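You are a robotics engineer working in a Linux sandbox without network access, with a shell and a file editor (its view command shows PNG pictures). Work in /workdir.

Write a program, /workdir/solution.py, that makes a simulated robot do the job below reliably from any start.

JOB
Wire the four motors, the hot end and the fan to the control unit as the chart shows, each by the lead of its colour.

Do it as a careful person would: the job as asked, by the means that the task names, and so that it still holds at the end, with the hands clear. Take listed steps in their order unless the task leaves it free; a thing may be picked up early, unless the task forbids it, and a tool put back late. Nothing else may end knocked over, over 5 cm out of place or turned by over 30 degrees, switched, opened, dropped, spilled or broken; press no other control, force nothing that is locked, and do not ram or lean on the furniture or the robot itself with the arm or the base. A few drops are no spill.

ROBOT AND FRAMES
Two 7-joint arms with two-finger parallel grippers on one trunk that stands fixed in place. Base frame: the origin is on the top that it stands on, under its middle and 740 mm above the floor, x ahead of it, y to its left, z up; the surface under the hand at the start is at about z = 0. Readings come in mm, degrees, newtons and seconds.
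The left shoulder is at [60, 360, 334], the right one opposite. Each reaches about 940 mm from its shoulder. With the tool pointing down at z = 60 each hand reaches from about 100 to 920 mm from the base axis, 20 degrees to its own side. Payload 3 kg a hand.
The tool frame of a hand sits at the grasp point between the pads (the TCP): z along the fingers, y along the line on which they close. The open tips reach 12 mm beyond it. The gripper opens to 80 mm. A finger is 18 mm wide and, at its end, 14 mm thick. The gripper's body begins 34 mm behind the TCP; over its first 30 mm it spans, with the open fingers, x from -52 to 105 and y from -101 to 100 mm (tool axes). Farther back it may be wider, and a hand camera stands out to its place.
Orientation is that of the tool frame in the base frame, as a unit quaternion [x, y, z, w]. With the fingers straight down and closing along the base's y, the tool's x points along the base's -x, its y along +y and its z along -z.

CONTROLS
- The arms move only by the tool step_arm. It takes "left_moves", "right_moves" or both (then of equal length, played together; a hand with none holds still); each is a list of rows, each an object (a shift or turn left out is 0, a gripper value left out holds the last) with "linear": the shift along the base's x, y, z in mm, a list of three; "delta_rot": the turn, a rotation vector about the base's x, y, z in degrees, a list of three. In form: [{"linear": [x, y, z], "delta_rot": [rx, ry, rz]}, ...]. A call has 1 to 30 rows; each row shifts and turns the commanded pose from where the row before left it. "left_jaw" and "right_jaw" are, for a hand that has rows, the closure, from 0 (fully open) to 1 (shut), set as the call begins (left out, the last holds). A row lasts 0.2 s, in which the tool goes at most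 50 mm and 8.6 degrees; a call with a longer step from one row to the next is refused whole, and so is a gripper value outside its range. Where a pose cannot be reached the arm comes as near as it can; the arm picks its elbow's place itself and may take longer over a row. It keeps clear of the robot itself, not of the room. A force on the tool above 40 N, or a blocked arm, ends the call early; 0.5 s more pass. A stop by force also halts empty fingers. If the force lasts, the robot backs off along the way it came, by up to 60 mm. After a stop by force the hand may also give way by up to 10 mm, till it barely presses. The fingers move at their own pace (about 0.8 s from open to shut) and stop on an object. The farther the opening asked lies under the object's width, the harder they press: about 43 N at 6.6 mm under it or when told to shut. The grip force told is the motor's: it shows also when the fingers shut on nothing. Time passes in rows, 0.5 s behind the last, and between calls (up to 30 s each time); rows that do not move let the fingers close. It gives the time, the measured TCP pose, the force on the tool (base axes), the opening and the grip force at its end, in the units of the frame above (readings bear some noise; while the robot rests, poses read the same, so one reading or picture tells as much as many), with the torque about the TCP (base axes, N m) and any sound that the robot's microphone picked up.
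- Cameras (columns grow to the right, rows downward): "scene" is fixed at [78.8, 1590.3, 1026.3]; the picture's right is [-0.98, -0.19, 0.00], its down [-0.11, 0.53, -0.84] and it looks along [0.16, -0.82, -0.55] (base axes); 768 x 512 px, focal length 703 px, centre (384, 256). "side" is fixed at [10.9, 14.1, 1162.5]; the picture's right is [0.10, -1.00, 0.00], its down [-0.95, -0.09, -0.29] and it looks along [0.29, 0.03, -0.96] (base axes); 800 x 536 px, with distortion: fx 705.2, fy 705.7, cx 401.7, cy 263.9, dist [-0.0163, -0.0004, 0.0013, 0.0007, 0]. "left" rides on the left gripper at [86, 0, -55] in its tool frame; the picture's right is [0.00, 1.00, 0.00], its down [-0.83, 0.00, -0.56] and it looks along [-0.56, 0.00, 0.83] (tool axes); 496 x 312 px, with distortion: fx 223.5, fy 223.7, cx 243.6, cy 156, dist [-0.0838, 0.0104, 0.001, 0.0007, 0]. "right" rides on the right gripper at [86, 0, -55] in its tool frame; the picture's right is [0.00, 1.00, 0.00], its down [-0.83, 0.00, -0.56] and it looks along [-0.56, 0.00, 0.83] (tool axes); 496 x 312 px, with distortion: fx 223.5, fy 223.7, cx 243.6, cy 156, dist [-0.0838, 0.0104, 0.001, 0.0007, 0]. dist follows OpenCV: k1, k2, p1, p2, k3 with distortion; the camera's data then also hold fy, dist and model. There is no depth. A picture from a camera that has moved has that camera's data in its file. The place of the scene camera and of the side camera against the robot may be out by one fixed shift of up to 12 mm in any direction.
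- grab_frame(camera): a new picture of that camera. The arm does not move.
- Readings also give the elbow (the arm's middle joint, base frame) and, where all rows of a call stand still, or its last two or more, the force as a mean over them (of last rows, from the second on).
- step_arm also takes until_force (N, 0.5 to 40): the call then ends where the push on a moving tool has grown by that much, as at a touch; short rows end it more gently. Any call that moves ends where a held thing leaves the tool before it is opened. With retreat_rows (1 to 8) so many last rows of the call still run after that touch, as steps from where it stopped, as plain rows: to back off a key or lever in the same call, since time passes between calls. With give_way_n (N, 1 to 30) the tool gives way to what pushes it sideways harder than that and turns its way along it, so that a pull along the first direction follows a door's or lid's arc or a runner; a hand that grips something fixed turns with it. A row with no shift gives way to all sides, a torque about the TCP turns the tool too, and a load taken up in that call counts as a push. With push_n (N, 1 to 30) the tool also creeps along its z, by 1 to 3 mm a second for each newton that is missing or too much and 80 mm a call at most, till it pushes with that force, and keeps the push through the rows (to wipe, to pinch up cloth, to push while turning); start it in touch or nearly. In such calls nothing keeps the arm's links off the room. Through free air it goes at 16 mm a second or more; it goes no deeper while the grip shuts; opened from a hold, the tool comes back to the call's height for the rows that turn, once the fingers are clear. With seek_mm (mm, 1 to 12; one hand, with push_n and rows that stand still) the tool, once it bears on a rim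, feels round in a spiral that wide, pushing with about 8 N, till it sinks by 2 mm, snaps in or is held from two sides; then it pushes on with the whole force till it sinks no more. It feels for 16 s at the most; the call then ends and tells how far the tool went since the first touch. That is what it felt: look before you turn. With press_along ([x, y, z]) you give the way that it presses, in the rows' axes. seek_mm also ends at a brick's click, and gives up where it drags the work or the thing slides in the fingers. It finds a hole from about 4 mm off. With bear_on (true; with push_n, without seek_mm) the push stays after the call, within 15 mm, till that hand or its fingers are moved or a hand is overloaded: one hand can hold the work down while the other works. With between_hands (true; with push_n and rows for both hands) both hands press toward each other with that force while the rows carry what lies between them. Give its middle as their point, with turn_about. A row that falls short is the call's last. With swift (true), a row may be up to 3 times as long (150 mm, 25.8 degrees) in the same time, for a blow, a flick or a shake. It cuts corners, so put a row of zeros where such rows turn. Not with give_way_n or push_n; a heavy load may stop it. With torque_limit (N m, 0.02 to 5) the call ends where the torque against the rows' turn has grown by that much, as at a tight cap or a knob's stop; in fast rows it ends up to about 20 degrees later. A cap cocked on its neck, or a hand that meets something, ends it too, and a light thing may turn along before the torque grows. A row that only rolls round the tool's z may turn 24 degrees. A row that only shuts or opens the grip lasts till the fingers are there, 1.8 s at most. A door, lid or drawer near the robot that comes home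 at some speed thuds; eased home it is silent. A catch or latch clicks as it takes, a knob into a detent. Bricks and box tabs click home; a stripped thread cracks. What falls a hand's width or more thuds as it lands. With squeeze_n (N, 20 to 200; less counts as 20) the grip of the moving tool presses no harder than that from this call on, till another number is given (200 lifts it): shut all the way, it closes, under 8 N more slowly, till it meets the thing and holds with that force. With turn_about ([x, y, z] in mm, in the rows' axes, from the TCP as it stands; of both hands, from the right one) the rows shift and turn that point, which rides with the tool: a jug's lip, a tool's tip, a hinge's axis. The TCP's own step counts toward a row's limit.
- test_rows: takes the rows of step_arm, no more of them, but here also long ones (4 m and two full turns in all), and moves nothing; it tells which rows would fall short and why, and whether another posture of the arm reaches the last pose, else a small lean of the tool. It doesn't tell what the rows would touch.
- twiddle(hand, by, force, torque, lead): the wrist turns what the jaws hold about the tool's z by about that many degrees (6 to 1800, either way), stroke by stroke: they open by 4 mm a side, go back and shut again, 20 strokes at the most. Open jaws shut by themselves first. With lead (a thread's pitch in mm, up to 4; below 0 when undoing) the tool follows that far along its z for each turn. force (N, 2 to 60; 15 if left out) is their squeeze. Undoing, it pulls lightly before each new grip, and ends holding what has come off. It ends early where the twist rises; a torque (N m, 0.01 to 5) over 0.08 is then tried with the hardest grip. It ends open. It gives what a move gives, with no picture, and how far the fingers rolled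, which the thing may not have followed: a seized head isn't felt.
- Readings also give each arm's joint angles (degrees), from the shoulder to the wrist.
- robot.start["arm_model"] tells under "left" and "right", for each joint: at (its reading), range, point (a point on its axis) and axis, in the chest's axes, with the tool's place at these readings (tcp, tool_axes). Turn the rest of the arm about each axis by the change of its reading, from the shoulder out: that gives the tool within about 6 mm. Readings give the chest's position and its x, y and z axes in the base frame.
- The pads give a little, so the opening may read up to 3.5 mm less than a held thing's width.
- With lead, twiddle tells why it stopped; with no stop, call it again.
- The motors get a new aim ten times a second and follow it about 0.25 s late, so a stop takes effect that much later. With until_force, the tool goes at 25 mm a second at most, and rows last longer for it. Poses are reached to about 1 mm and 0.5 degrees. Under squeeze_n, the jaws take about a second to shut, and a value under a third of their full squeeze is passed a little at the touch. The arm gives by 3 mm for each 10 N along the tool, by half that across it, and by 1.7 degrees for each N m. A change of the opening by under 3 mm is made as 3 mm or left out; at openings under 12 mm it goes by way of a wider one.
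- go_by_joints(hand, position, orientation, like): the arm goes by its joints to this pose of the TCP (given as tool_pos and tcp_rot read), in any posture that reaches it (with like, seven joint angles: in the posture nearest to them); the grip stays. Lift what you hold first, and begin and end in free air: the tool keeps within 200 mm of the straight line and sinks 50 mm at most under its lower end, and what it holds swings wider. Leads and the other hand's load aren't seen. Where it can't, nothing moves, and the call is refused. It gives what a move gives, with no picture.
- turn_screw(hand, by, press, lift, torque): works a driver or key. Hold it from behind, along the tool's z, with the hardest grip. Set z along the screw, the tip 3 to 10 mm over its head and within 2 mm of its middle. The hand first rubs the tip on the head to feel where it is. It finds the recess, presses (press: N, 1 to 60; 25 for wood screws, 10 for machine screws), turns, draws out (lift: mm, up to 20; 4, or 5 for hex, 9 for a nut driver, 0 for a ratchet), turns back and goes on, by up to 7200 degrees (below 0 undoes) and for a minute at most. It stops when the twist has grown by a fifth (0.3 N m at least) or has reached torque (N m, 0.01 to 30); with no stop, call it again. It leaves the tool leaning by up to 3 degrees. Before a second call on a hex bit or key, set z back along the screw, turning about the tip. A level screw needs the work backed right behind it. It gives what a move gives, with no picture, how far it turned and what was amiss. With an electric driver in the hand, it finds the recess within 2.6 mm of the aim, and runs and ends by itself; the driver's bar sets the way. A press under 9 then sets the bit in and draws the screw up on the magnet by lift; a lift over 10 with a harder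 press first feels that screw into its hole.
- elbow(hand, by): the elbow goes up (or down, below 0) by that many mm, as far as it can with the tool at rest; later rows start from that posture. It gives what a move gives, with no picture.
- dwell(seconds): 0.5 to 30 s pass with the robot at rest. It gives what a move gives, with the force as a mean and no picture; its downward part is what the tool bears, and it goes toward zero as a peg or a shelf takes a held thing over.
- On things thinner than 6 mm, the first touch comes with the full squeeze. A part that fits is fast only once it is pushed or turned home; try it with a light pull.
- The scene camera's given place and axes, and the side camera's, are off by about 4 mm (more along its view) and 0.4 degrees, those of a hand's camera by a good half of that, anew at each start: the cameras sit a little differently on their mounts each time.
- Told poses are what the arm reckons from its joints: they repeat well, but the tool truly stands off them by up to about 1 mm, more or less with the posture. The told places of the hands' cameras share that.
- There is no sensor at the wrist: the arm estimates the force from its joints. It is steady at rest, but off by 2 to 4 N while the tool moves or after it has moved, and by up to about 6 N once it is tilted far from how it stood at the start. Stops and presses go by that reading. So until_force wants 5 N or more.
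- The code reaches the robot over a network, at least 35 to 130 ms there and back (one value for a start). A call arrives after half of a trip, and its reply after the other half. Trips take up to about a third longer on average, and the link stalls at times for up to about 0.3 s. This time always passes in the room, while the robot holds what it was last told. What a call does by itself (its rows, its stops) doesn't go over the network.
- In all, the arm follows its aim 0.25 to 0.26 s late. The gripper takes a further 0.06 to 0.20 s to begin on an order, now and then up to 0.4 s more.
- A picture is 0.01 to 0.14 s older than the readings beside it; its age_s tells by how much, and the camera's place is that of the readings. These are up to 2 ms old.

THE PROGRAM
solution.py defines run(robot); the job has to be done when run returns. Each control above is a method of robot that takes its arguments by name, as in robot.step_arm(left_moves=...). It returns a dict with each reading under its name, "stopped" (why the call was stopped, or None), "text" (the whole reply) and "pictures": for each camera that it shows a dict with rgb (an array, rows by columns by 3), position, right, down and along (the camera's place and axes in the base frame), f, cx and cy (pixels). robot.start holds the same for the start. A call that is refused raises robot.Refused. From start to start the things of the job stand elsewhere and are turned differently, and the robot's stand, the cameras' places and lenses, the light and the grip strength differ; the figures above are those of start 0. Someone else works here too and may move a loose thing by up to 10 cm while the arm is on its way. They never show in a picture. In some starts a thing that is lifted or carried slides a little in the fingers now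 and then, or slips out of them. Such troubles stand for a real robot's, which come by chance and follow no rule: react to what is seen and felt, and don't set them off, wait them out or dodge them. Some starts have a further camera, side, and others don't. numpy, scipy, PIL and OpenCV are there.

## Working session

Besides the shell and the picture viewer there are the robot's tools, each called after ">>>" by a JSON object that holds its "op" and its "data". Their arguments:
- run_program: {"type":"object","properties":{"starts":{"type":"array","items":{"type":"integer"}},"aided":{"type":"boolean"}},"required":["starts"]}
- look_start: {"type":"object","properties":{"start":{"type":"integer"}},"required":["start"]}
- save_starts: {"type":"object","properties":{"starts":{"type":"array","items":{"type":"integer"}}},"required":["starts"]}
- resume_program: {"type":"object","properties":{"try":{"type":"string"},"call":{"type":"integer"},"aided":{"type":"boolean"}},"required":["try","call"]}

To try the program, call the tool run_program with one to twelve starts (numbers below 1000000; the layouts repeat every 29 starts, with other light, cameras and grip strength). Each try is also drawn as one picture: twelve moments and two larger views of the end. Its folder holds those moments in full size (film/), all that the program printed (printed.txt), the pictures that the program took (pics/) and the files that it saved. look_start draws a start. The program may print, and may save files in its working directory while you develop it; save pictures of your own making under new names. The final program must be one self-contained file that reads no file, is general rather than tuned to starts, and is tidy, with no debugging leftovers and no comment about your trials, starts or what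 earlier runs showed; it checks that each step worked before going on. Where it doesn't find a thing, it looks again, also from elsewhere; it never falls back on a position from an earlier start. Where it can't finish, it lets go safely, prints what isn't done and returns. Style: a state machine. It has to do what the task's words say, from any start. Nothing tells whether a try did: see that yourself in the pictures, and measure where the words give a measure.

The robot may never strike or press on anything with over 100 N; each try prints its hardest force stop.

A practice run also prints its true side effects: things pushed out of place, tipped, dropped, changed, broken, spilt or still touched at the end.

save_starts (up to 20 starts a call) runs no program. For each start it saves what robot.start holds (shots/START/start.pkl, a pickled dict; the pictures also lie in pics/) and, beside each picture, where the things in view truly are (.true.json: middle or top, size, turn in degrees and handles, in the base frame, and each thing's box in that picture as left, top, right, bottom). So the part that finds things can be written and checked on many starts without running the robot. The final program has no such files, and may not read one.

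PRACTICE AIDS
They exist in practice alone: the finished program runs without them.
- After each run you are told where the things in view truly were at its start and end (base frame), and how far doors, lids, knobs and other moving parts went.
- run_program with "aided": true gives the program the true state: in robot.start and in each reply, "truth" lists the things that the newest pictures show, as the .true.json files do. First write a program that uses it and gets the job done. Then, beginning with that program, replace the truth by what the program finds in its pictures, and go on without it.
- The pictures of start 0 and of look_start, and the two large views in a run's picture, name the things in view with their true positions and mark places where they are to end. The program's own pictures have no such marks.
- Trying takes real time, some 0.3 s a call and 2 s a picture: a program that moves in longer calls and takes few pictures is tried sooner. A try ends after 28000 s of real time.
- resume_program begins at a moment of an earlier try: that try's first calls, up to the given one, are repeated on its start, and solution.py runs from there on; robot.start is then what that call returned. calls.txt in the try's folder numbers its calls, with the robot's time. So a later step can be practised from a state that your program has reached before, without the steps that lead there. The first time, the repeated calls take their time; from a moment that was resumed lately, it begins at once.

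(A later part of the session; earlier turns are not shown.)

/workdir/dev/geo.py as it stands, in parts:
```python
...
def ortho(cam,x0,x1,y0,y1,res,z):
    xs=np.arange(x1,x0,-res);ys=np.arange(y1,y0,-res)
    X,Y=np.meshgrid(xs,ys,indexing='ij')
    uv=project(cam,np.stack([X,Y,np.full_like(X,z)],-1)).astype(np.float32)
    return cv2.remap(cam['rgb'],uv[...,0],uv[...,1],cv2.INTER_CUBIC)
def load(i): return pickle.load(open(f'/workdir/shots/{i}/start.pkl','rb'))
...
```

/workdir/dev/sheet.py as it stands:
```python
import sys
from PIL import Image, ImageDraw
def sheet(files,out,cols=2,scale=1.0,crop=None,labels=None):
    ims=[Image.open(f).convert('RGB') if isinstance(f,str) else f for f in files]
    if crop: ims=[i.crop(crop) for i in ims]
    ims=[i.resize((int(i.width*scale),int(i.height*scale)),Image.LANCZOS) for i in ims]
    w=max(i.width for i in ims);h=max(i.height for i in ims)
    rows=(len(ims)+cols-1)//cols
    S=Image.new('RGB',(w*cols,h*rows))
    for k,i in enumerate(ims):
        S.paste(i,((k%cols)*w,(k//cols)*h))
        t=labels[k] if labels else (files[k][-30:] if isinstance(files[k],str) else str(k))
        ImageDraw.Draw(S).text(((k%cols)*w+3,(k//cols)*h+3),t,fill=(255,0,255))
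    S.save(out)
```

View /workdir/view/a.png

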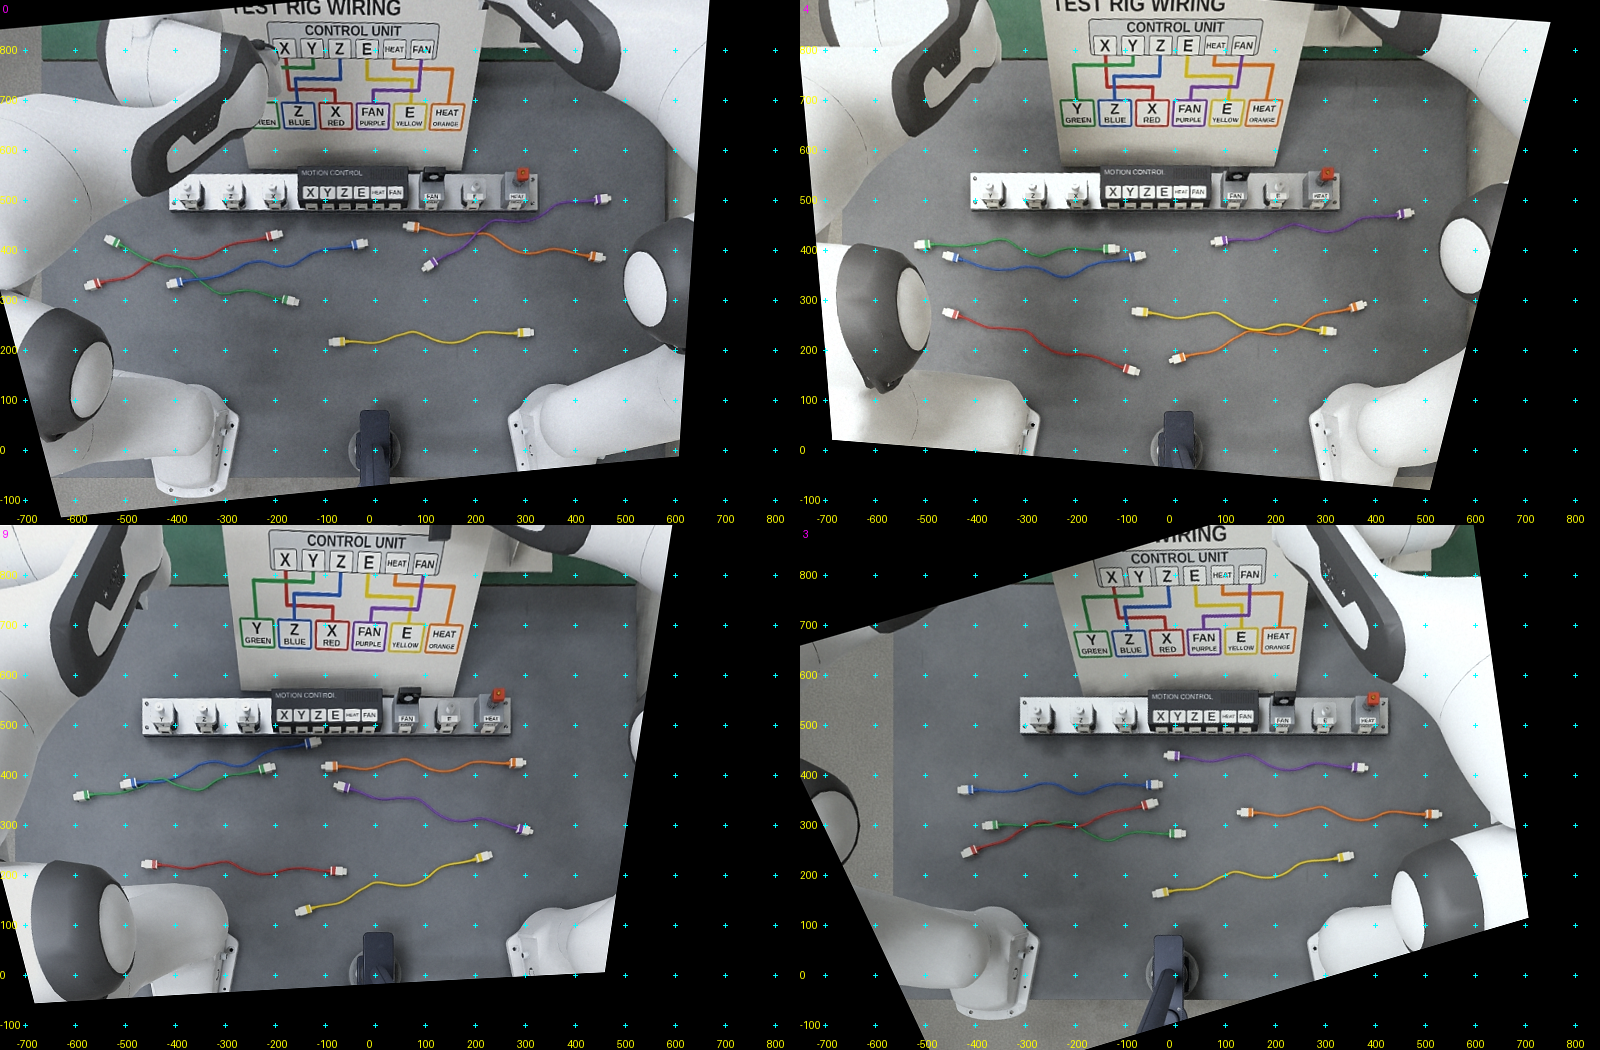

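View /workdir/view/b.png

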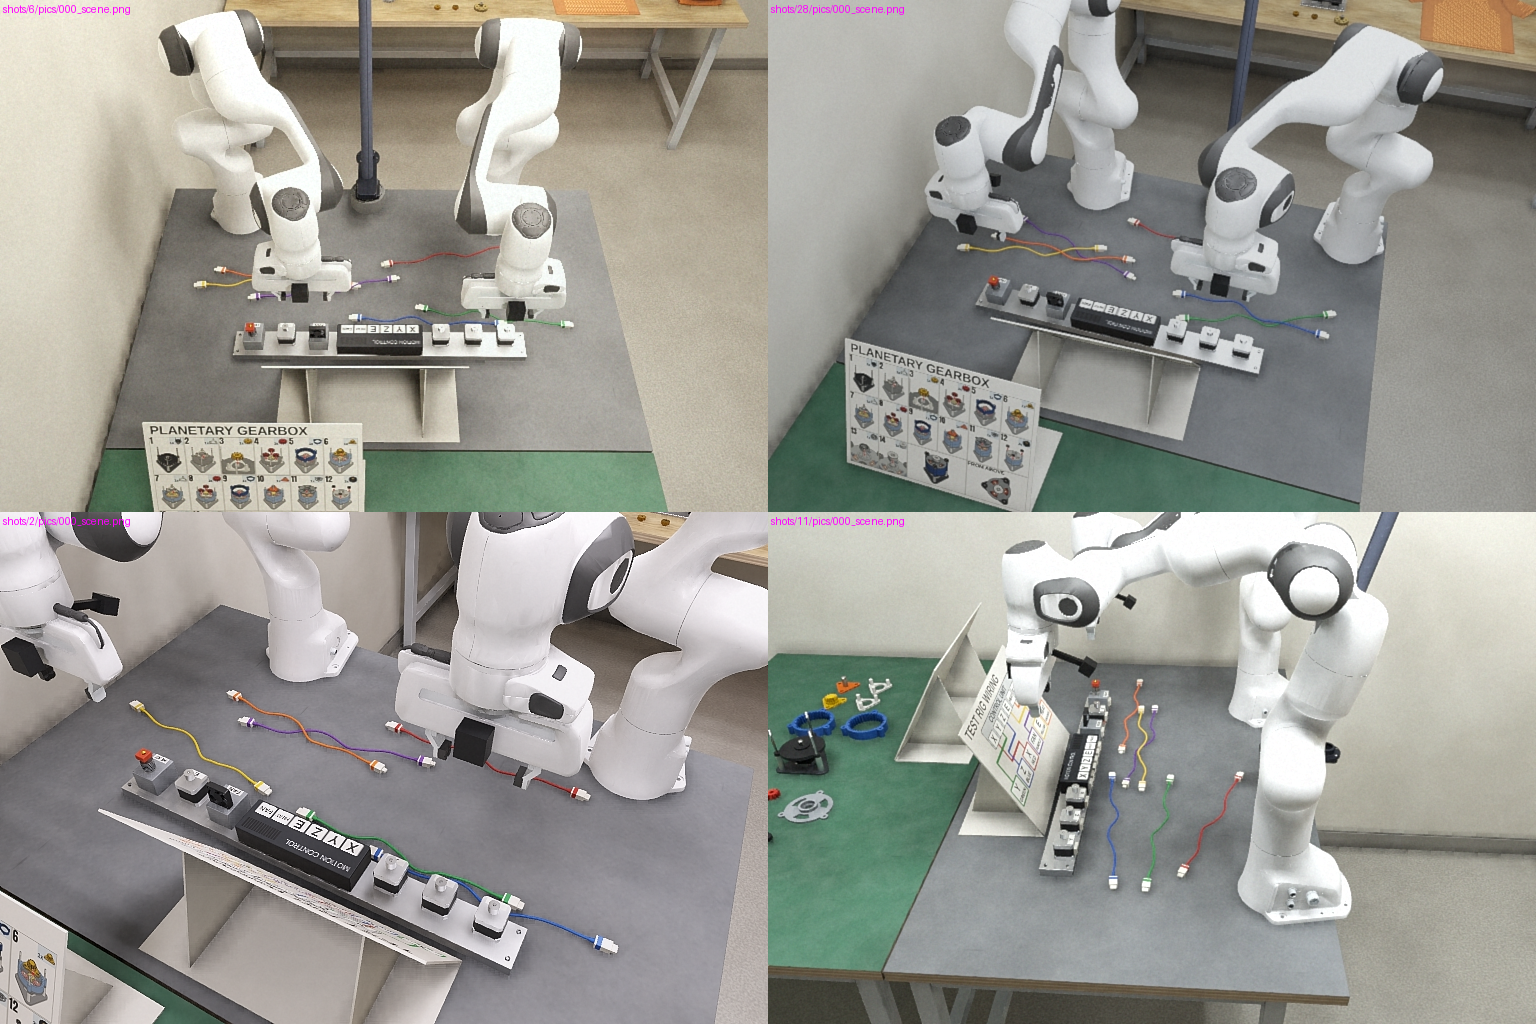

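```bash
cd /workdir; cat > dev/base.py <<'E'
import numpy as np, pickle, time
from scipy.spatial.transform import Rotation as Rot
DOWN = np.diag([-1.0, 1.0, -1.0])
def Rz(a): return Rot.from_euler('z', a, degrees=True).as_matrix()
def Ry(a): return Rot.from_euler('y', a, degrees=True).as_matrix()
def frame(yaw, tilt=0): return Rz(yaw) @ Ry(-tilt) @ DOWN
SG={'left':1,'right':-1}
class X:
    def __init__(s, robot):
        s.r = robot; s.last = robot.start; s.n = 0
    def pose(s, h):
        return np.array(s.last[h + '_tool_pos'], float), Rot.from_quat(s.last[h + '_tcp_rot']).as_matrix()
    def centre(s,h,p):
        return np.degrees(np.arctan2(p[1]-360*SG[h],p[0]-60))-45*SG[h]
    def yt(s,h):
        p,R=s.pose(h); yaw=np.degrees(np.arctan2(-R[0,1],R[1,1])); c=s.centre(h,p)
        yaw=(yaw-c+180)%360-180+c
        z=Rz(-yaw)@R[:,2]
        return yaw,np.degrees(np.arctan2(z[0],-z[2]))
    def show(s, h, tag=''):
        l = s.last
        print(tag, l['time_s'], h, l[h+'_tool_pos'], np.round(s.yt(h),1), 'F', l[h+'_ft_force'], 'w', l[h+'_width'], l[h+'_joint angles'], l[h+'_elbow'], l['stopped'], l.get('heard',''))
    def move(s, h, *wps, step=45, astep=8, **kw):
        p0, R0 = s.pose(h); y0,t0=s.yt(h); rows=[]; pp,RR=p0,R0
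        for wp in wps:
            p=np.array(wp[0],float); y=wp[1] if len(wp)>1 else y0; t=wp[2] if len(wp)>2 else 0
            n=max(1,int(np.ceil(max(np.linalg.norm(p-p0)/step,np.hypot(y-y0,t-t0)/astep))))
            for k in range(1,n+1):
                a=k/n; q=p0+a*(p-p0); R=frame(y0+a*(y-y0),t0+a*(t-t0))
                rows.append({'linear':(q-pp).tolist(),'delta_rot':Rot.from_matrix(R@RR.T).as_rotvec(degrees=True).tolist()}); pp,RR=q,R
            p0,y0,t0=p,y,t
        for i in range(0, len(rows), 30):
            s.last = s.r.step_arm(**{h + '_moves': rows[i:i + 30]}, **kw)
            if s.last['stopped']: break
        s.show(h, 'move')
        return s.last
    def jaw(s, h, w, **kw):
        s.last = s.r.step_arm(**{h + '_moves': [{'linear': [0, 0, 0]}], h + '_jaw': float(np.clip(1 - w / 80, 0, 1))}, **kw)
        s.show(h, 'jaw')
    def snap(s, cam, name=None):
        r = s.r.grab_frame(camera=cam)
        d=dict(r); d['state']={k:v for k,v in s.last.items() if k not in('pictures','truth')}
        pickle.dump(d, open(f'snap{s.n:02d}_{cam}.pkl', 'wb')); s.n += 1
        return r
    def plugs(s,col,cam='side'):
        r=s.snap(cam); out=[t for t in r['truth'] if t['name']==col+' plug'] if isinstance(r['truth'],list) else [t for t in r['truth']['things'] if t['name']==col+' plug']
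        print(out); return out
    def insert(s,h,xf,y,z,tilt=0):
        s.move(h,([xf-36,y,z+30],0,tilt),([xf-30,y,z],0,tilt),step=25)
        s.move(h,([xf-28,y,z],0,tilt)); s.snap(h)
        s.last=s.r.step_arm(**{h+'_moves':[{'linear':[1,0,0]}]*15},until_force=6); s.show(h,'touch')
        s.last=s.r.step_arm(**{h+'_moves':[{'linear':[0,0,0]}]*3},push_n=28,seek_mm=4,press_along=[1,0,0]); s.show(h,'seek'); print([l for l in s.last['text'].split('\n') if 'went' in l or 'heard' in l], [k for k in s.last if not k.startswith(('left','right'))])
        s.snap(h); s.jaw(h,20); p,_=s.pose(h); s.move(h,(p+[0,0,70],0,tilt))
E
cat dev/base.py > solution.py; cat >> solution.py <<'E'
def run(robot):
    x = X(robot); t=time.time()
    x.move('right', ([430,-300,450],0),([400,-380,620],0))
    x.move('left', ([400,200,250],0),([300,168,120],-103)); x.jaw('left',26)
    x.move('left', ([296,170,16],-103),step=30); x.jaw('left',0)
    x.move('left', ([300,168,150],-103),([330,200,300],-103),step=30); x.snap('scene')
    x.move('left', ([330,200,430],-103),step=30); x.snap('scene')
    b=np.array([255,70.]); s=np.array([430,350.]); u=(s-b)/np.linalg.norm(s-b); yaw=np.degrees(np.arctan2(u[1],u[0]))
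    x.move('left', ([*(b+u*70),430],yaw),step=30); x.snap('scene')
    x.move('left', ([*(b+u*90),340],yaw),step=20); x.snap('scene')
    x.move('left', ([*(b+u*180),270],yaw),step=20); x.snap('scene')
    x.move('left', ([*(b+u*290),140],yaw*0.6),([425,350,100],0),step=20); x.snap('scene')
    x.insert('left',466,350,47.5)
    x.move('left', ([420,450,350],0))
    P=min(x.plugs('green'),key=lambda t:t['centre'][2]); c=np.array(P['centre']); yw=(P['yaw']+90)%360-360
    d=np.array([np.cos(np.radians(yw)),np.sin(np.radians(yw))])
    g=c[:2]-2*d
    x.move('left', ([420,200,200],-60),([*g,120],yw)); x.jaw('left',26)
    x.move('left', ([*g,16],yw),step=30); x.snap('left'); x.jaw('left',0)
    x.move('left', ([*g,80],yw),([400,100,90],0),step=20); x.snap('scene')
    x.insert('left',466,88,47.5)
    x.move('left', ([420,450,450],0)); x.plugs('green')
    print('real',time.time()-t)
    # drag
    x.move('right', ([400,-300,300],0),([442,-77,120],0,15)); x.jaw('right',0)
    x.move('right', ([440,-77,40],0,15),step=20); x.snap('right')
    x.last=robot.step_arm(right_moves=[{'linear':[0,0,-1.5]}]*14,until_force=6); x.show('right','touch')
    p,_=x.pose('right')
    x.move('right', (p+[-110,0,-0.5],0,15),step=12); x.snap('right')
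    x.move('right', (p+[-110,0,100],0,15),([400,-380,620],0)); x.plugs('orange')
    print('real',time.time()-t)
E
```

```text
(no output)
```

>>> {"op": "run_program", "data": {"starts": [0], "aided": true}}

```text
start 0: the program ran to its end; ended at 84 s after 53 calls; force stops 0; side effects: none; picture: runs/008_start0/film.png
truly, at the start (base frame, mm): red lead middle [380.0, 377.0, 3.0]; red plug middle [424.0, 200.0, 6.0], turned -166.0 degrees; red plug middle [328.0, 552.0, 6.0], turned 17.0 degrees; green lead middle [343.0, 344.0, 4.0]; green plug middle [296.0, 168.0, 6.0], turned 167.0 degrees; green plug middle [412.0, 513.0, 6.0], turned -26.0 degrees; blue lead middle [369.0, 210.0, 3.0]; blue plug middle [407.0, 31.0, 6.0], turned -168.0 degrees; blue plug middle [330.0, 389.0, 6.0], turned 13.0 degrees; yellow lead middle [223.0, -113.0, 3.0]; yellow plug middle [232.0, -296.0, 6.0], turned -177.0 degrees; yellow plug middle [214.0, 69.0, 6.0], turned 3.0 degrees; orange lead middle [411.0, -258.0, 3.0]; orange plug middle [382.0, -439.0, 6.0], turned 171.0 degrees; orange plug middle [442.0, -77.0, 6.0], turned -7.0 degrees; purple lead middle [448.0, -275.0, 4.0]
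truly, at the end (base frame, mm): red lead middle [376.0, 376.0, 3.0]; red plug middle [424.0, 199.0, 6.0], turned -167.0 degrees; red plug middle [327.0, 552.0, 6.0], turned 15.0 degrees; green lead middle [387.0, 221.0, 23.0]; green plug middle [454.0, 349.0, 37.0], turned -88.0 degrees; green plug middle [454.0, 88.0, 37.0], turned -90.0 degrees; blue lead middle [390.0, 211.0, 4.0]; blue plug middle [407.0, 31.0, 6.0], turned -168.0 degrees; blue plug middle [410.0, 392.0, 6.0], turned -13.0 degrees; yellow lead middle [223.0, -113.0, 3.0]; yellow plug middle [232.0, -296.0, 6.0], turned -177.0 degrees; yellow plug middle [214.0, 69.0, 6.0], turned 3.0 degrees; orange lead middle [411.0, -258.0, 3.0]; orange plug middle [382.0, -439.0, 6.0], turned 171.0 degrees; orange plug middle [441.0, -78.0, 6.0], turned -7.0 degrees; purple lead middle [448.0, -275.0, 4.0]
, 138.6, -15.5, 21.5, 45.5] [245.0, 282.9, 592.1] stopped in row 3 (left hand): it sank and bears again, or is held from two sides; the commanded pose is now the measured one snap
['the left tool went since the first touch: [6.4, -0.5, 0.3]', 'heard: snap'] ['stopped', 'text', 'time_s', 'the left tool went since the first touch', 'chest position', 'chest axes', 'heard', 'stopped in row 3 (left hand)', 'truth', 'pictures']
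jaw 64.1 left [453.5, 87.8, 47.0] [ 0.1 -2.1] F [-0.9, -0.6, 0.2] w 20.1 [16.2, 23.5, 15.7, 138.5, -15.5, 21.5, 45.5] [245.0, 282.9, 592.1] None 
move 65.0 left [453.4, 88.1, 117.7] [0.  0.2] F [-0.3, 0.4, -0.9] w 20.1 [13.0, 11.8, 20.5, 141.8, -9.2, 27.3, 41.3] [190.0, 300.0, 628.1] None 
move 67.9 left [419.9, 450.1, 449.2] [-0.1 -0.1] F [0.9, -1.3, 0.7] w 20.1 [-5.8, -34.4, -6.3, 134.1, -3.7, 80.3, -10.5] [-51.1, 358.1, 640.8] None 
[{'name': 'green plug', 'centre': [454.0, 349.0, 37.0], 'size': [16.0, 11.0, 40.0], 'yaw': -88.0, 'tilt': 88, 'foot_top_z': [30.0, 43.0]}, {'name': 'green plug', 'centre': [454.0, 88.0, 37.0], 'size': [16.0, 11.0, 40.0], 'yaw': -90.0, 'tilt': 88, 'foot_top_z': [30.0, 43.0]}]
real 84.24567484855652
move 71.7 right [441.8, -77.8, 120.3] [-0.1 14.8] F [1.4, -1.2, 1.0] w 79.9 [10.8, 10.3, 22.0, 146.4, -46.3, 16.2, 76.0] [184.0, -305.2, 630.9] None 
jaw 73.2 right [441.9, -77.9, 120.3] [-0.1 14.8] F [1.3, -1.3, 0.9] w 0.0 [10.7, 10.3, 22.0, 146.4, -46.3, 16.1, 75.9] [184.0, -305.2, 630.9] None 
move 74.8 right [440.6, -76.7, 40.3] [ 0.1 15.1] F [0.9, -0.2, 0.9] w 0.0 [20.9, 24.5, 9.0, 139.0, -73.1, 11.6, 100.1] [247.0, -275.0, 588.0] None 
touch 77.9 right [440.5, -76.1, 26.0] [ 0.1 15.1] F [0.7, -0.6, 2.1] w 0.0 [22.4, 27.1, 7.4, 137.3, -77.0, 10.9, 103.9] [256.0, -268.0, 578.0] stopped in row 12 (right hand): the force on the tool changed by as much as was asked; the commanded pose now lies on the row's line, as far along as the tool got 
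move 80.5 right [329.8, -76.1, 25.3] [ 0.  15.1] F [0.8, -0.3, 1.3] w 0.0 [82.8, 27.5, -41.9, 150.3, -73.1, -7.6, 119.5] [139.9, -167.9, 585.9] None 
move 83.8 right [346.0, -156.1, 252.8] [ 0.6 11.1] F [1.6, -0.1, 0.5] w 0.0 [62.6, -36.6, -28.0, 164.5, -33.8, 44.8, 61.2] [35.0, -493.1, 631.0] stopped in row 8 (right hand): the arm was blocked (forearm on something outside); the commanded pose is now the measured one 
[{'name': 'orange plug', 'centre': [441.0, -78.0, 6.0], 'size': [16.0, 11.0, 40.0], 'yaw': -7.0, 'tilt': 90, 'foot_top_z': [0.0, 11.0]}]
real 94.70103549957275
```

```bash
cd /workdir; grep -E "^(move|jaw|touch|seek|\[)" runs/008_start0/printed.txt | cut -c1-170 | sed -n 3,28p; ls runs/008_start0 | grep snap | tr '\n' ' '; python3 -c "
import sys,glob; sys.path.insert(0,'dev')
from sheet import sheet; from geo import *
ims=[Image.fromarray(snap('008',i)['rgb']).crop((220,0,560,420)) for i in (0,1,2,3,4,5,10)]
ims.append(Image.fromarray(ortho(snap('008',13),200,520,0,600,1.5,5)).rotate(90,expand=True))
sheet(ims,'view/a.png',4,1.15)
ims=[Image.fromarray(snap('008',i)['rgb'][::-1,::-1]) for i in (14,15)]
sheet(ims,'view/b.png',2,1.2)
"
```

```text
jaw 7.7 left [299.7, 167.9, 120.4] [-103.2   -0.2] F [0.2, -0.5, 0.1] w 26.1 [39.2, -12.7, -0.7, 172.8, -1.0, 19.9, -63.7] [69.0, 354.0, 660.0] None 
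move 9.0 left [296.1, 169.7, 15.3] [-102.9    0.2] F [1.7, 0.4, 0.1] w 26.1 [38.5, 16.8, -0.2, 168.7, -1.7, -5.6, -63.0] [194.0, 253.9, 612.8] None 
jaw 10.0 left [296.0, 169.9, 15.2] [-103.     0.2] F [1.2, 0.2, 0.5] w 14.9 [38.5, 16.9, -0.2, 168.8, -1.7, -5.6, -63.0] [194.0, 253.9, 612.8] None 
move 12.7 left [330.1, 199.8, 301.8] [-102.9    0.2] F [-0.2, 0.6, -1.5] w 14.9 [35.6, -42.0, -4.9, 161.1, -3.6, 60.8, -69.2] [-58.1, 452.9, 623.9] None 
move 14.3 left [329.7, 199.5, 428.7] [-103.1   -0.2] F [-1.0, -1.2, -0.2] w 14.9 [35.9, -45.2, -3.7, 144.2, -2.9, 81.2, -69.2] [-72.0, 462.1, 615.2] None 
move 19.2 left [292.3, 129.8, 430.6] [58. -0.] F [-0.6, 0.9, -0.2] w 15.2 [-2.3, -53.3, 32.6, 141.1, 25.7, 87.6, 75.5] [-149.9, 306.8, 578.1] None 
move 20.8 left [302.8, 146.3, 340.6] [58.2 -0.1] F [1.3, -0.2, 0.4] w 15.2 [-1.2, -52.3, 36.5, 153.6, 29.3, 74.8, 72.9] [-148.1, 306.1, 580.0] None 
move 22.6 left [350.4, 222.7, 269.2] [58.2 -0.1] F [-1.1, -1.0, 0.7] w 14.9 [-7.7, -43.7, 34.2, 162.0, 27.0, 59.3, 62.1] [-101.0, 290.9, 609.9] None 
move 26.0 left [425.2, 350.6, 99.9] [-0.   0.2] F [0.6, -0.7, -0.1] w 14.9 [-23.0, 0.4, 24.3, 162.5, -0.5, 16.9, 1.8] [144.9, 359.2, 649.0] None 
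move 27.3 left [435.7, 350.2, 47.5] [-0.3 -0. ] F [0.1, -0.8, -0.2] w 14.9 [-19.6, 14.0, 15.4, 157.9, -24.0, 9.4, 18.7] [212.1, 391.0, 620.8] None 
move 28.0 left [438.1, 349.8, 47.7] [0.2 0. ] F [1.8, -0.2, -0.6] w 14.9 [-19.3, 14.2, 15.3, 157.4, -23.7, 9.6, 19.1] [213.0, 391.1, 620.9] None 
touch 30.1 left [443.7, 349.9, 47.1] [0.2 0. ] F [1.8, 0.4, 0.2] w 14.9 [-19.2, 14.8, 15.3, 156.5, -23.6, 10.0, 19.0] [216.0, 391.1, 619.0] stopped in row 8 (left hand): 
seek 37.1 left [453.0, 350.1, 47.1] [-0.3 -3.2] F [-2.1, -0.7, 0.5] w 14.9 [-21.3, 15.8, 18.4, 153.3, -19.4, 15.7, 15.1] [220.0, 394.1, 617.0] stopped in row 3 (left hand
['the left tool went since the first touch: [6.6, 0.4, 0.7]', 'heard: snap'] ['stopped', 'text', 'time_s', 'the left tool went since the first touch', 'chest position', '
jaw 38.1 left [453.2, 350.0, 47.2] [-0.3 -3.2] F [0.6, -0.7, 0.3] w 20.1 [-21.3, 15.8, 18.4, 153.3, -19.4, 15.7, 15.1] [220.0, 394.1, 617.0] None 
move 39.8 left [453.6, 351.1, 117.0] [-0.3 -0.2] F [1.1, 0.1, -0.4] w 20.1 [-27.1, 0.6, 28.3, 157.4, -0.8, 22.3, 1.4] [146.1, 360.1, 648.8] None 
move 41.6 left [419.1, 449.5, 350.3] [-0.   0.3] F [-0.6, 0.3, 0.1] w 20.1 [-29.3, -33.7, 13.7, 147.6, 8.6, 65.3, -21.5] [-25.1, 290.0, 640.9] None 
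[{'name': 'green plug', 'centre': [454.0, 350.0, 37.0], 'size': [16.0, 11.0, 40.0], 'yaw': -90.0, 'tilt': 86, 'foot_top_z': [30.0, 44.0]}, {'name': 'green plug', 'centre'
move 44.8 left [260.4, 90.0, 119.6] [-96.8  -0.2] F [0.7, 0.5, 1.0] w 20.1 [16.2, -10.2, 42.4, 167.3, 17.9, 21.0, -55.4] [48.0, 305.1, 656.0] None 
jaw 46.5 left [260.6, 90.0, 119.4] [-96.8  -0.1] F [1.0, 0.9, 0.9] w 26.1 [16.3, -10.1, 42.3, 167.3, 18.1, 21.0, -55.6] [49.0, 304.9, 656.0] None 
move 47.9 left [259.9, 88.9, 16.0] [-96.8  -0.1] F [1.1, -0.5, 0.1] w 26.1 [36.0, 19.4, 5.7, 159.3, -51.0, 2.5, -4.5] [203.0, 245.9, 604.9] None 
jaw 48.9 left [259.8, 89.7, 15.9] [-97.3  -0.1] F [0.6, 0.2, 0.7] w 14.9 [35.9, 19.4, 5.6, 159.3, -51.2, 2.4, -4.9] [203.1, 247.0, 604.9] None 
move 52.9 left [400.8, 100.7, 89.9] [-0.  -0.2] F [0.8, -0.5, -0.3] w 15.2 [14.7, 10.5, 20.5, 150.6, -10.6, 20.1, 44.8] [181.9, 298.1, 630.9] None 
move 54.3 left [436.2, 86.9, 47.8] [-0.1  0.3] F [1.4, -0.7, 0.3] w 14.9 [18.6, 21.8, 14.2, 142.5, -18.3, 16.7, 49.2] [235.1, 280.1, 597.9] None 
move 55.0 left [437.4, 88.3, 47.4] [ 0.5 -0.3] F [-0.8, -0.8, 0.1] w 14.9 [18.2, 21.9, 14.5, 142.0, -17.6, 17.8, 48.9] [236.0, 281.0, 598.0] None 
touch 58.4 left [447.2, 88.3, 46.6] [ 0.2 -0.3] F [0.7, -0.6, -1.3] w 14.9 [17.8, 22.8, 14.3, 140.5, -17.5, 18.7, 48.0] [240.1, 281.1, 594.9] stopped in row 14 (left hand
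snap00_scene.pkl snap01_scene.pkl snap02_scene.pkl snap03_scene.pkl snap04_scene.pkl snap05_scene.pkl snap06_left.pkl snap07_left.pkl snap08_side.pkl snap09_left.pkl snap10_scene.pkl snap11_left.pkl snap12_left.pkl snap13_side.pkl snap14_right.pkl snap15_right.pkl snap16_side.pkl 
```

View /workdir/view/a.png

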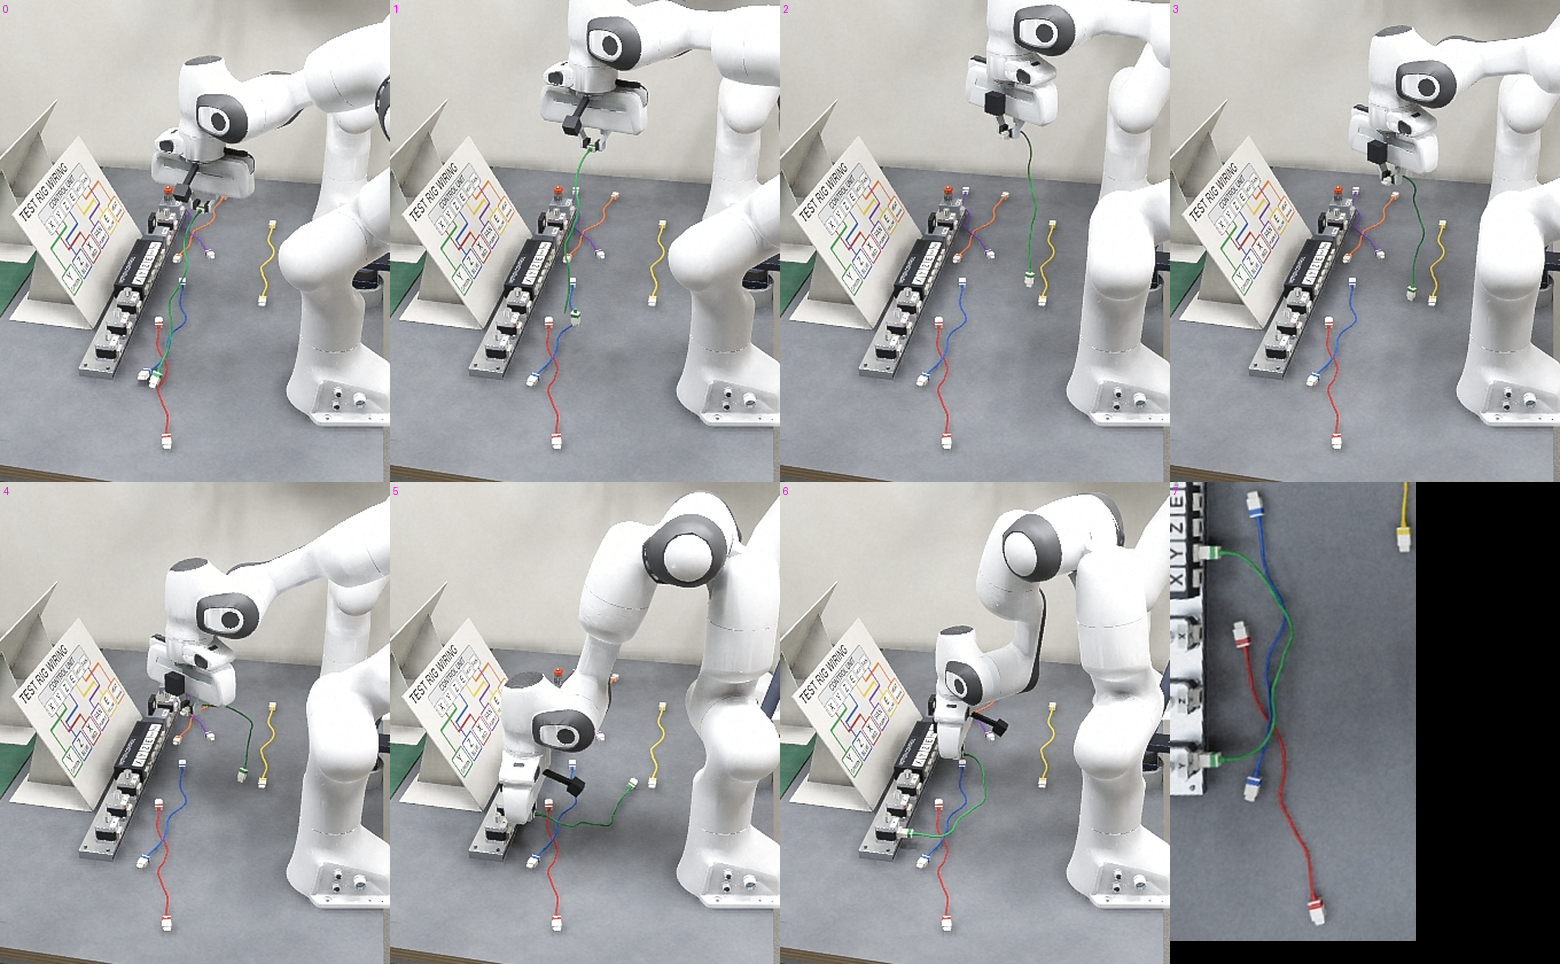

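View /workdir/view/b.png

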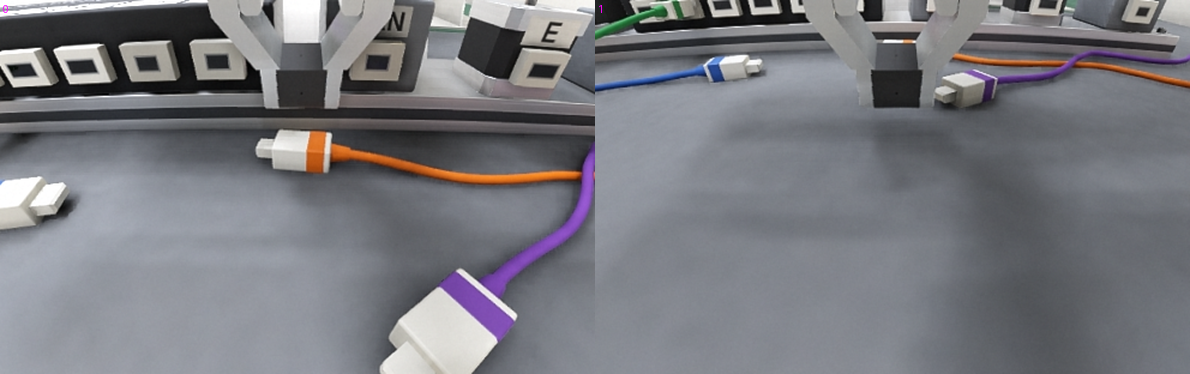

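```bash
cd /workdir; cat > dev/stats.py <<'E'
import json,numpy as np
for i in range(29):
    P={};L={}
    for c in ('side','scene','left','right'):
        for t in json.load(open(f'shots/{i}/pics/000_{c}.true.json'))['things']:
            if t['name'].endswith('plug'): P[(t['name'],tuple(t['centre']))]=t
            else: L[t['name'].split()[0]]=t
    s=''
    for (n,c),t in sorted(P.items()):
        l=L.get(n.split()[0]); d=np.array(c[:2])-l['centre'][:2]
        a=np.radians(t['yaw']+90); fl=d@[np.cos(a),np.sin(a)]<0
        if fl or t['tilt']<80 or t['foot_top_z'][1]>15: s+=f" {n}{c} tilt{t['tilt']} z{t['foot_top_z']} flip={fl};"
    print(i,len(P),'len',[int(np.linalg.norm(np.ptp(np.array(l['corners']),axis=0)[:2])) for l in L.values()],s)
E
python3 dev/stats.py
cat dev/base.py > solution.py; cat >> solution.py <<'E'
def run(robot):
    x = X(robot); t=time.time()
    x.move('left', ([430,330,450],0),([420,400,560],0))
    x.move('right', ([440,-200,300],0),([440,-77,120],0)); x.jaw('right',0)
    x.move('right', ([440,-77,28],0),step=20); x.snap('right')
    x.last=robot.step_arm(right_moves=[{'linear':[0,0,0]}]*3,push_n=6); x.show('right','press')
    x.last=robot.step_arm(right_moves=[{'linear':[-10,0,0]}]*11,push_n=6); x.show('right','drag');x.snap('right')
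    p,_=x.pose('right')
    x.move('right', (p+[0,0,100],0),([450,-330,500],0)); x.plugs('orange')
    x.move('right', ([407,-100,200],0),([407,33,100],0),([407,33,28],0)); 
    x.last=robot.step_arm(right_moves=[{'linear':[0,0,0]}]*3,push_n=4); x.show('right','press')
    x.last=robot.step_arm(right_moves=[{'linear':[-10,0,0]}]*9,push_n=4); x.show('right','drag');x.snap('right')
    p,_=x.pose('right')
    x.move('right', (p+[0,0,100],0),([450,-330,500],0)); x.plugs('blue')
    # flip test with yellow
    x.move('right', ([300,0,200],45),([214,67,100],93)); x.jaw('right',26)
    x.move('right', ([214,67,16],93),step=30); x.jaw('right',0)
    x.move('right', ([214,67,100],93),([300,0,420],93),step=30)
    x.move('right', ([260,40,420],100),([260,30,340],100),([290,-80,250],100),([350,-200,150],100),([425,-190,100],0),step=20); x.snap('scene')
    x.insert('right',466,-190,47.5)
    x.move('right', ([450,-330,500],0))
    Ps=x.plugs('yellow'); P=min(Ps,key=lambda t:t['centre'][2]); c=np.array(P['centre']); yw=(P['yaw']+90)%360
    if np.cos(np.radians(yw))*(c[0]-400)+np.sin(np.radians(yw))*(c[1]+190)<0: print('FLIPPED'); yw=(yw+180)%360
    d=np.array([np.cos(np.radians(yw)),np.sin(np.radians(yw))])
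    g=c[:2]-2*d
    x.move('right', ([400,-100,200],60),([*g,120],yw)); x.jaw('right',26)
    x.move('right', ([*g,16],yw),step=30); x.snap('right'); x.jaw('right',0)
    x.move('right', ([*g,80],yw),([400,24,90],0),step=20); x.snap('scene')
    x.insert('right',466,24,47.5)
    x.move('right', ([450,-330,500],0)); x.plugs('yellow')
    print('real',time.time()-t)
E
```

```text
0 10 len [328, 327, 330, 329, 330, 326] 
1 10 len [330, 329, 329, 329, 330, 330] 
2 10 len [330, 330, 330, 330, 328, 328] 
3 10 len [326, 327, 330, 329, 330, 330] 
4 10 len [329, 329, 326, 330, 329, 330] 
5 10 len [330, 329, 329, 329, 329, 330] 
6 10 len [330, 330, 330, 328, 327, 329] 
7 10 len [330, 329, 330, 330, 329, 329]  green plug(412.0, 172.0, 8.0) tilt93 z[1.0, 16.0] flip=False;
8 10 len [330, 330, 330, 329, 330, 329] 
9 10 len [330, 326, 329, 329, 330, 330]  blue plug(377.0, 477.0, 9.0) tilt91 z[3.0, 16.0] flip=False;
10 10 len [330, 329, 329, 329, 329, 330] 
11 10 len [330, 330, 330, 328, 330, 326] 
12 10 len [329, 330, 330, 330, 330, 330] 
13 10 len [329, 327, 329, 329, 330, 329] 
14 10 len [329, 330, 330, 330, 330, 330] 
15 10 len [330, 329, 330, 329, 329, 330] 
16 10 len [329, 330, 330, 329, 329, 330]  red plug(387.0, 189.0, 8.0) tilt94 z[0.0, 16.0] flip=False;
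17 10 len [330, 321, 328, 330, 330, 329] 
18 10 len [330, 329, 329, 330, 330, 329] 
19 10 len [329, 329, 330, 329, 330, 329] 
20 10 len [329, 322, 327, 330, 330, 330] 
21 10 len [330, 329, 330, 330, 327, 329] 
22 10 len [329, 329, 329, 329, 329, 330] 
23 10 len [330, 329, 329, 328, 329, 330] 
24 10 len [331, 329, 329, 329, 329, 330] 
25 10 len [329, 328, 327, 329, 330, 329]  green plug(406.0, 464.0, 8.0) tilt91 z[0.0, 16.0] flip=False;
26 10 len [330, 327, 332, 329, 330, 329] 
27 10 len [330, 330, 329, 330, 329, 330] 
28 10 len [330, 326, 326, 327, 330, 328] 
```

>>> {"op": "run_program", "data": {"starts": [0], "aided": true}}

```text
start 0: the program ran to its end; ended at 87 s after 51 calls; force stops 0; side effects: none; picture: runs/009_start0/film.png
truly, at the start (base frame, mm): red lead middle [380.0, 377.0, 3.0]; red plug middle [424.0, 200.0, 6.0], turned -166.0 degrees; red plug middle [328.0, 552.0, 6.0], turned 17.0 degrees; green lead middle [343.0, 344.0, 4.0]; green plug middle [296.0, 168.0, 6.0], turned 167.0 degrees; green plug middle [412.0, 513.0, 6.0], turned -26.0 degrees; blue lead middle [369.0, 210.0, 3.0]; blue plug middle [407.0, 31.0, 6.0], turned -168.0 degrees; blue plug middle [330.0, 389.0, 6.0], turned 13.0 degrees; yellow lead middle [223.0, -113.0, 3.0]; yellow plug middle [232.0, -296.0, 6.0], turned -177.0 degrees; yellow plug middle [214.0, 69.0, 6.0], turned 3.0 degrees; orange lead middle [411.0, -258.0, 3.0]; orange plug middle [382.0, -439.0, 6.0], turned 171.0 degrees; orange plug middle [442.0, -77.0, 6.0], turned -7.0 degrees; purple lead middle [448.0, -275.0, 4.0]
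truly, at the end (base frame, mm): red lead middle [380.0, 377.0, 3.0]; red plug middle [424.0, 200.0, 6.0], turned -166.0 degrees; red plug middle [328.0, 552.0, 6.0], turned 17.0 degrees; green lead middle [343.0, 344.0, 4.0]; green plug middle [296.0, 168.0, 6.0], turned 167.0 degrees; green plug middle [412.0, 513.0, 6.0], turned -26.0 degrees; blue lead middle [369.0, 210.0, 3.0]; blue plug middle [405.0, 31.0, 6.0], turned -169.0 degrees; blue plug middle [330.0, 389.0, 6.0], turned 13.0 degrees; yellow lead middle [373.0, -83.0, 21.0]; yellow plug middle [454.0, 24.0, 37.0], turned -90.0 degrees; yellow plug middle [454.0, -190.0, 37.0], turned -91.0 degrees; orange lead middle [410.0, -258.0, 3.0]; orange plug middle [382.0, -439.0, 6.0], turned 171.0 degrees; orange plug middle [434.0, -77.0, 6.0], turned -5.0 degrees; purple lead middle [448.0, -274.0, 4.0]
.4, 16.9, 154.3, -2.4, 23.8, -14.9] [108.9, -279.0, 647.1] None 
jaw 63.5 right [255.8, 0.5, 119.7] [78.2 -0.4] F [2.6, -0.6, 1.8] w 26.1 [44.3, 2.4, 16.9, 154.3, -2.3, 23.8, -15.0] [109.1, -279.1, 645.9] None 
move 64.8 right [256.0, 0.6, 15.8] [78.2 -0. ] F [1.6, 0.8, 0.6] w 26.1 [51.2, 22.7, 6.2, 150.4, -18.5, 7.3, -2.9] [177.1, -199.8, 593.9] None 
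jaw 65.9 right [255.8, 0.7, 16.9] [78.3  0.2] F [1.5, 0.4, 0.4] w 14.9 [52.3, 22.5, 5.3, 150.7, -19.0, 6.9, -2.3] [174.0, -200.0, 595.0] None 
move 69.2 right [399.2, 24.6, 89.3] [0.  0.3] F [1.5, 0.3, -1.1] w 15.2 [50.7, 19.2, -1.9, 135.0, 1.5, 25.4, 47.5] [177.2, -220.9, 604.9] None 
move 70.7 right [435.6, 24.0, 47.6] [-0.3 -0.1] F [0.9, 1.3, 1.3] w 15.2 [47.9, 28.0, -2.0, 128.5, 2.1, 23.7, 44.6] [210.2, -198.0, 574.3] None 
move 71.4 right [437.9, 23.8, 47.0] [ 0.2 -0.1] F [1.5, -0.9, 0.3] w 15.2 [47.0, 28.2, -1.4, 128.4, 2.5, 23.4, 43.3] [213.1, -199.0, 574.1] None 
touch 74.0 right [445.1, 23.8, 47.5] [ 0.2 -0.1] F [0.1, 0.4, 0.9] w 14.9 [46.5, 28.7, -1.4, 127.3, 2.5, 23.9, 42.8] [215.9, -199.0, 571.9] stopped in row 10 (right hand): the force on the tool changed by as much as was asked; the commanded pose now lies on the row's line, as far along as the tool got 
seek 82.0 right [452.1, 24.3, 48.0] [ 0.1 -2.6] F [-1.7, -0.7, 0.2] w 14.9 [44.4, 29.5, -0.1, 124.8, 3.8, 27.8, 40.9] [223.0, -201.0, 568.0] stopped in row 3 (right hand): it sank and bears again, or is held from two sides; the commanded pose is now the measured one snap
['the right tool went since the first touch: [6.3, 0.3, 0.6]', 'heard: snap'] ['stopped', 'text', 'time_s', 'the right tool went since the first touch', 'chest position', 'chest axes', 'heard', 'stopped in row 3 (right hand)', 'truth', 'pictures']
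jaw 83.0 right [452.2, 24.3, 48.0] [ 0.  -2.6] F [0.0, -0.1, 0.2] w 20.1 [44.4, 29.5, -0.1, 124.8, 3.8, 27.8, 40.9] [223.0, -201.0, 568.0] None 
move 84.0 right [451.8, 23.7, 118.4] [ 0.  -0.1] F [1.9, 1.6, 0.2] w 20.1 [46.2, 19.6, -1.8, 127.6, 1.0, 32.9, 43.7] [188.9, -229.0, 604.1] None 
move 86.9 right [449.7, -330.3, 499.3] [0.2 0.3] F [0.7, 0.3, -0.1] w 20.1 [28.8, -32.0, -18.1, 123.6, -9.3, 86.9, 13.6] [-16.0, -431.1, 644.0] None 
[{'name': 'yellow plug', 'centre': [454.0, 24.0, 37.0], 'size': [16.0, 11.0, 40.0], 'yaw': -90.0, 'tilt': 87, 'foot_top_z': [30.0, 43.0]}, {'name': 'yellow plug', 'centre': [454.0, -190.0, 37.0], 'size': [16.0, 11.0, 40.0], 'yaw': -91.0, 'tilt': 88, 'foot_top_z': [30.0, 43.0]}]
real 94.78642249107361
```

```bash
cd /workdir; grep -E "^(press|drag|FLIP|\[\{)" runs/009_start0/printed.txt | cut -c1-330
```

```text
press 9.1 right [439.8, -77.4, 23.9] [0. 0.] F [0.7, 0.3, 1.6] w 0.0 [25.4, 26.1, 8.6, 139.8, -14.9, 14.7, 47.6] [246.9, -257.9, 582.1] None 
drag 11.9 right [331.5, -77.4, 13.0] [0.  0.2] F [6.6, -0.6, 4.9] w 0.0 [38.8, 22.0, 3.4, 153.7, -17.3, 4.4, 59.3] [209.1, -234.1, 596.0] None 
[{'name': 'orange plug', 'centre': [382.0, -439.0, 6.0], 'size': [16.0, 11.0, 40.0], 'yaw': 171.0, 'tilt': 90, 'foot_top_z': [0.0, 11.0]}, {'name': 'orange plug', 'centre': [434.0, -77.0, 6.0], 'size': [16.0, 11.0, 40.0], 'yaw': -5.0, 'tilt': 90, 'foot_top_z': [0.0, 11.0]}]
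press 20.1 right [407.5, 32.4, 24.7] [-0.5 -0.1] F [0.8, -0.5, 2.1] w 0.0 [35.2, 30.9, 11.2, 129.7, -16.5, 20.8, 60.8] [240.0, -212.9, 564.0] None 
drag 22.4 right [316.6, 32.5, 16.7] [-0.5  0. ] F [2.4, -0.3, 0.5] w 0.0 [44.2, 27.2, 9.4, 139.9, -18.2, 14.1, 70.8] [205.9, -199.0, 578.1] None 
[{'name': 'blue plug', 'centre': [405.0, 31.0, 6.0], 'size': [16.0, 11.0, 40.0], 'yaw': -169.0, 'tilt': 90, 'foot_top_z': [0.0, 11.0]}, {'name': 'blue plug', 'centre': [330.0, 389.0, 6.0], 'size': [16.0, 11.0, 40.0], 'yaw': 13.0, 'tilt': 87, 'foot_top_z': [0.0, 13.0]}]
[{'name': 'yellow plug', 'centre': [256.0, 3.0, 6.0], 'size': [16.0, 11.0, 40.0], 'yaw': -12.0, 'tilt': 90, 'foot_top_z': [0.0, 11.0]}, {'name': 'yellow plug', 'centre': [454.0, -190.0, 37.0], 'size': [16.0, 11.0, 40.0], 'yaw': -90.0, 'tilt': 86, 'foot_top_z': [30.0, 44.0]}]
[{'name': 'yellow plug', 'centre': [454.0, 24.0, 37.0], 'size': [16.0, 11.0, 40.0], 'yaw': -90.0, 'tilt': 87, 'foot_top_z': [30.0, 43.0]}, {'name': 'yellow plug', 'centre': [454.0, -190.0, 37.0], 'size': [16.0, 11.0, 40.0], 'yaw': -91.0, 'tilt': 88, 'foot_top_z': [30.0, 43.0]}]
```

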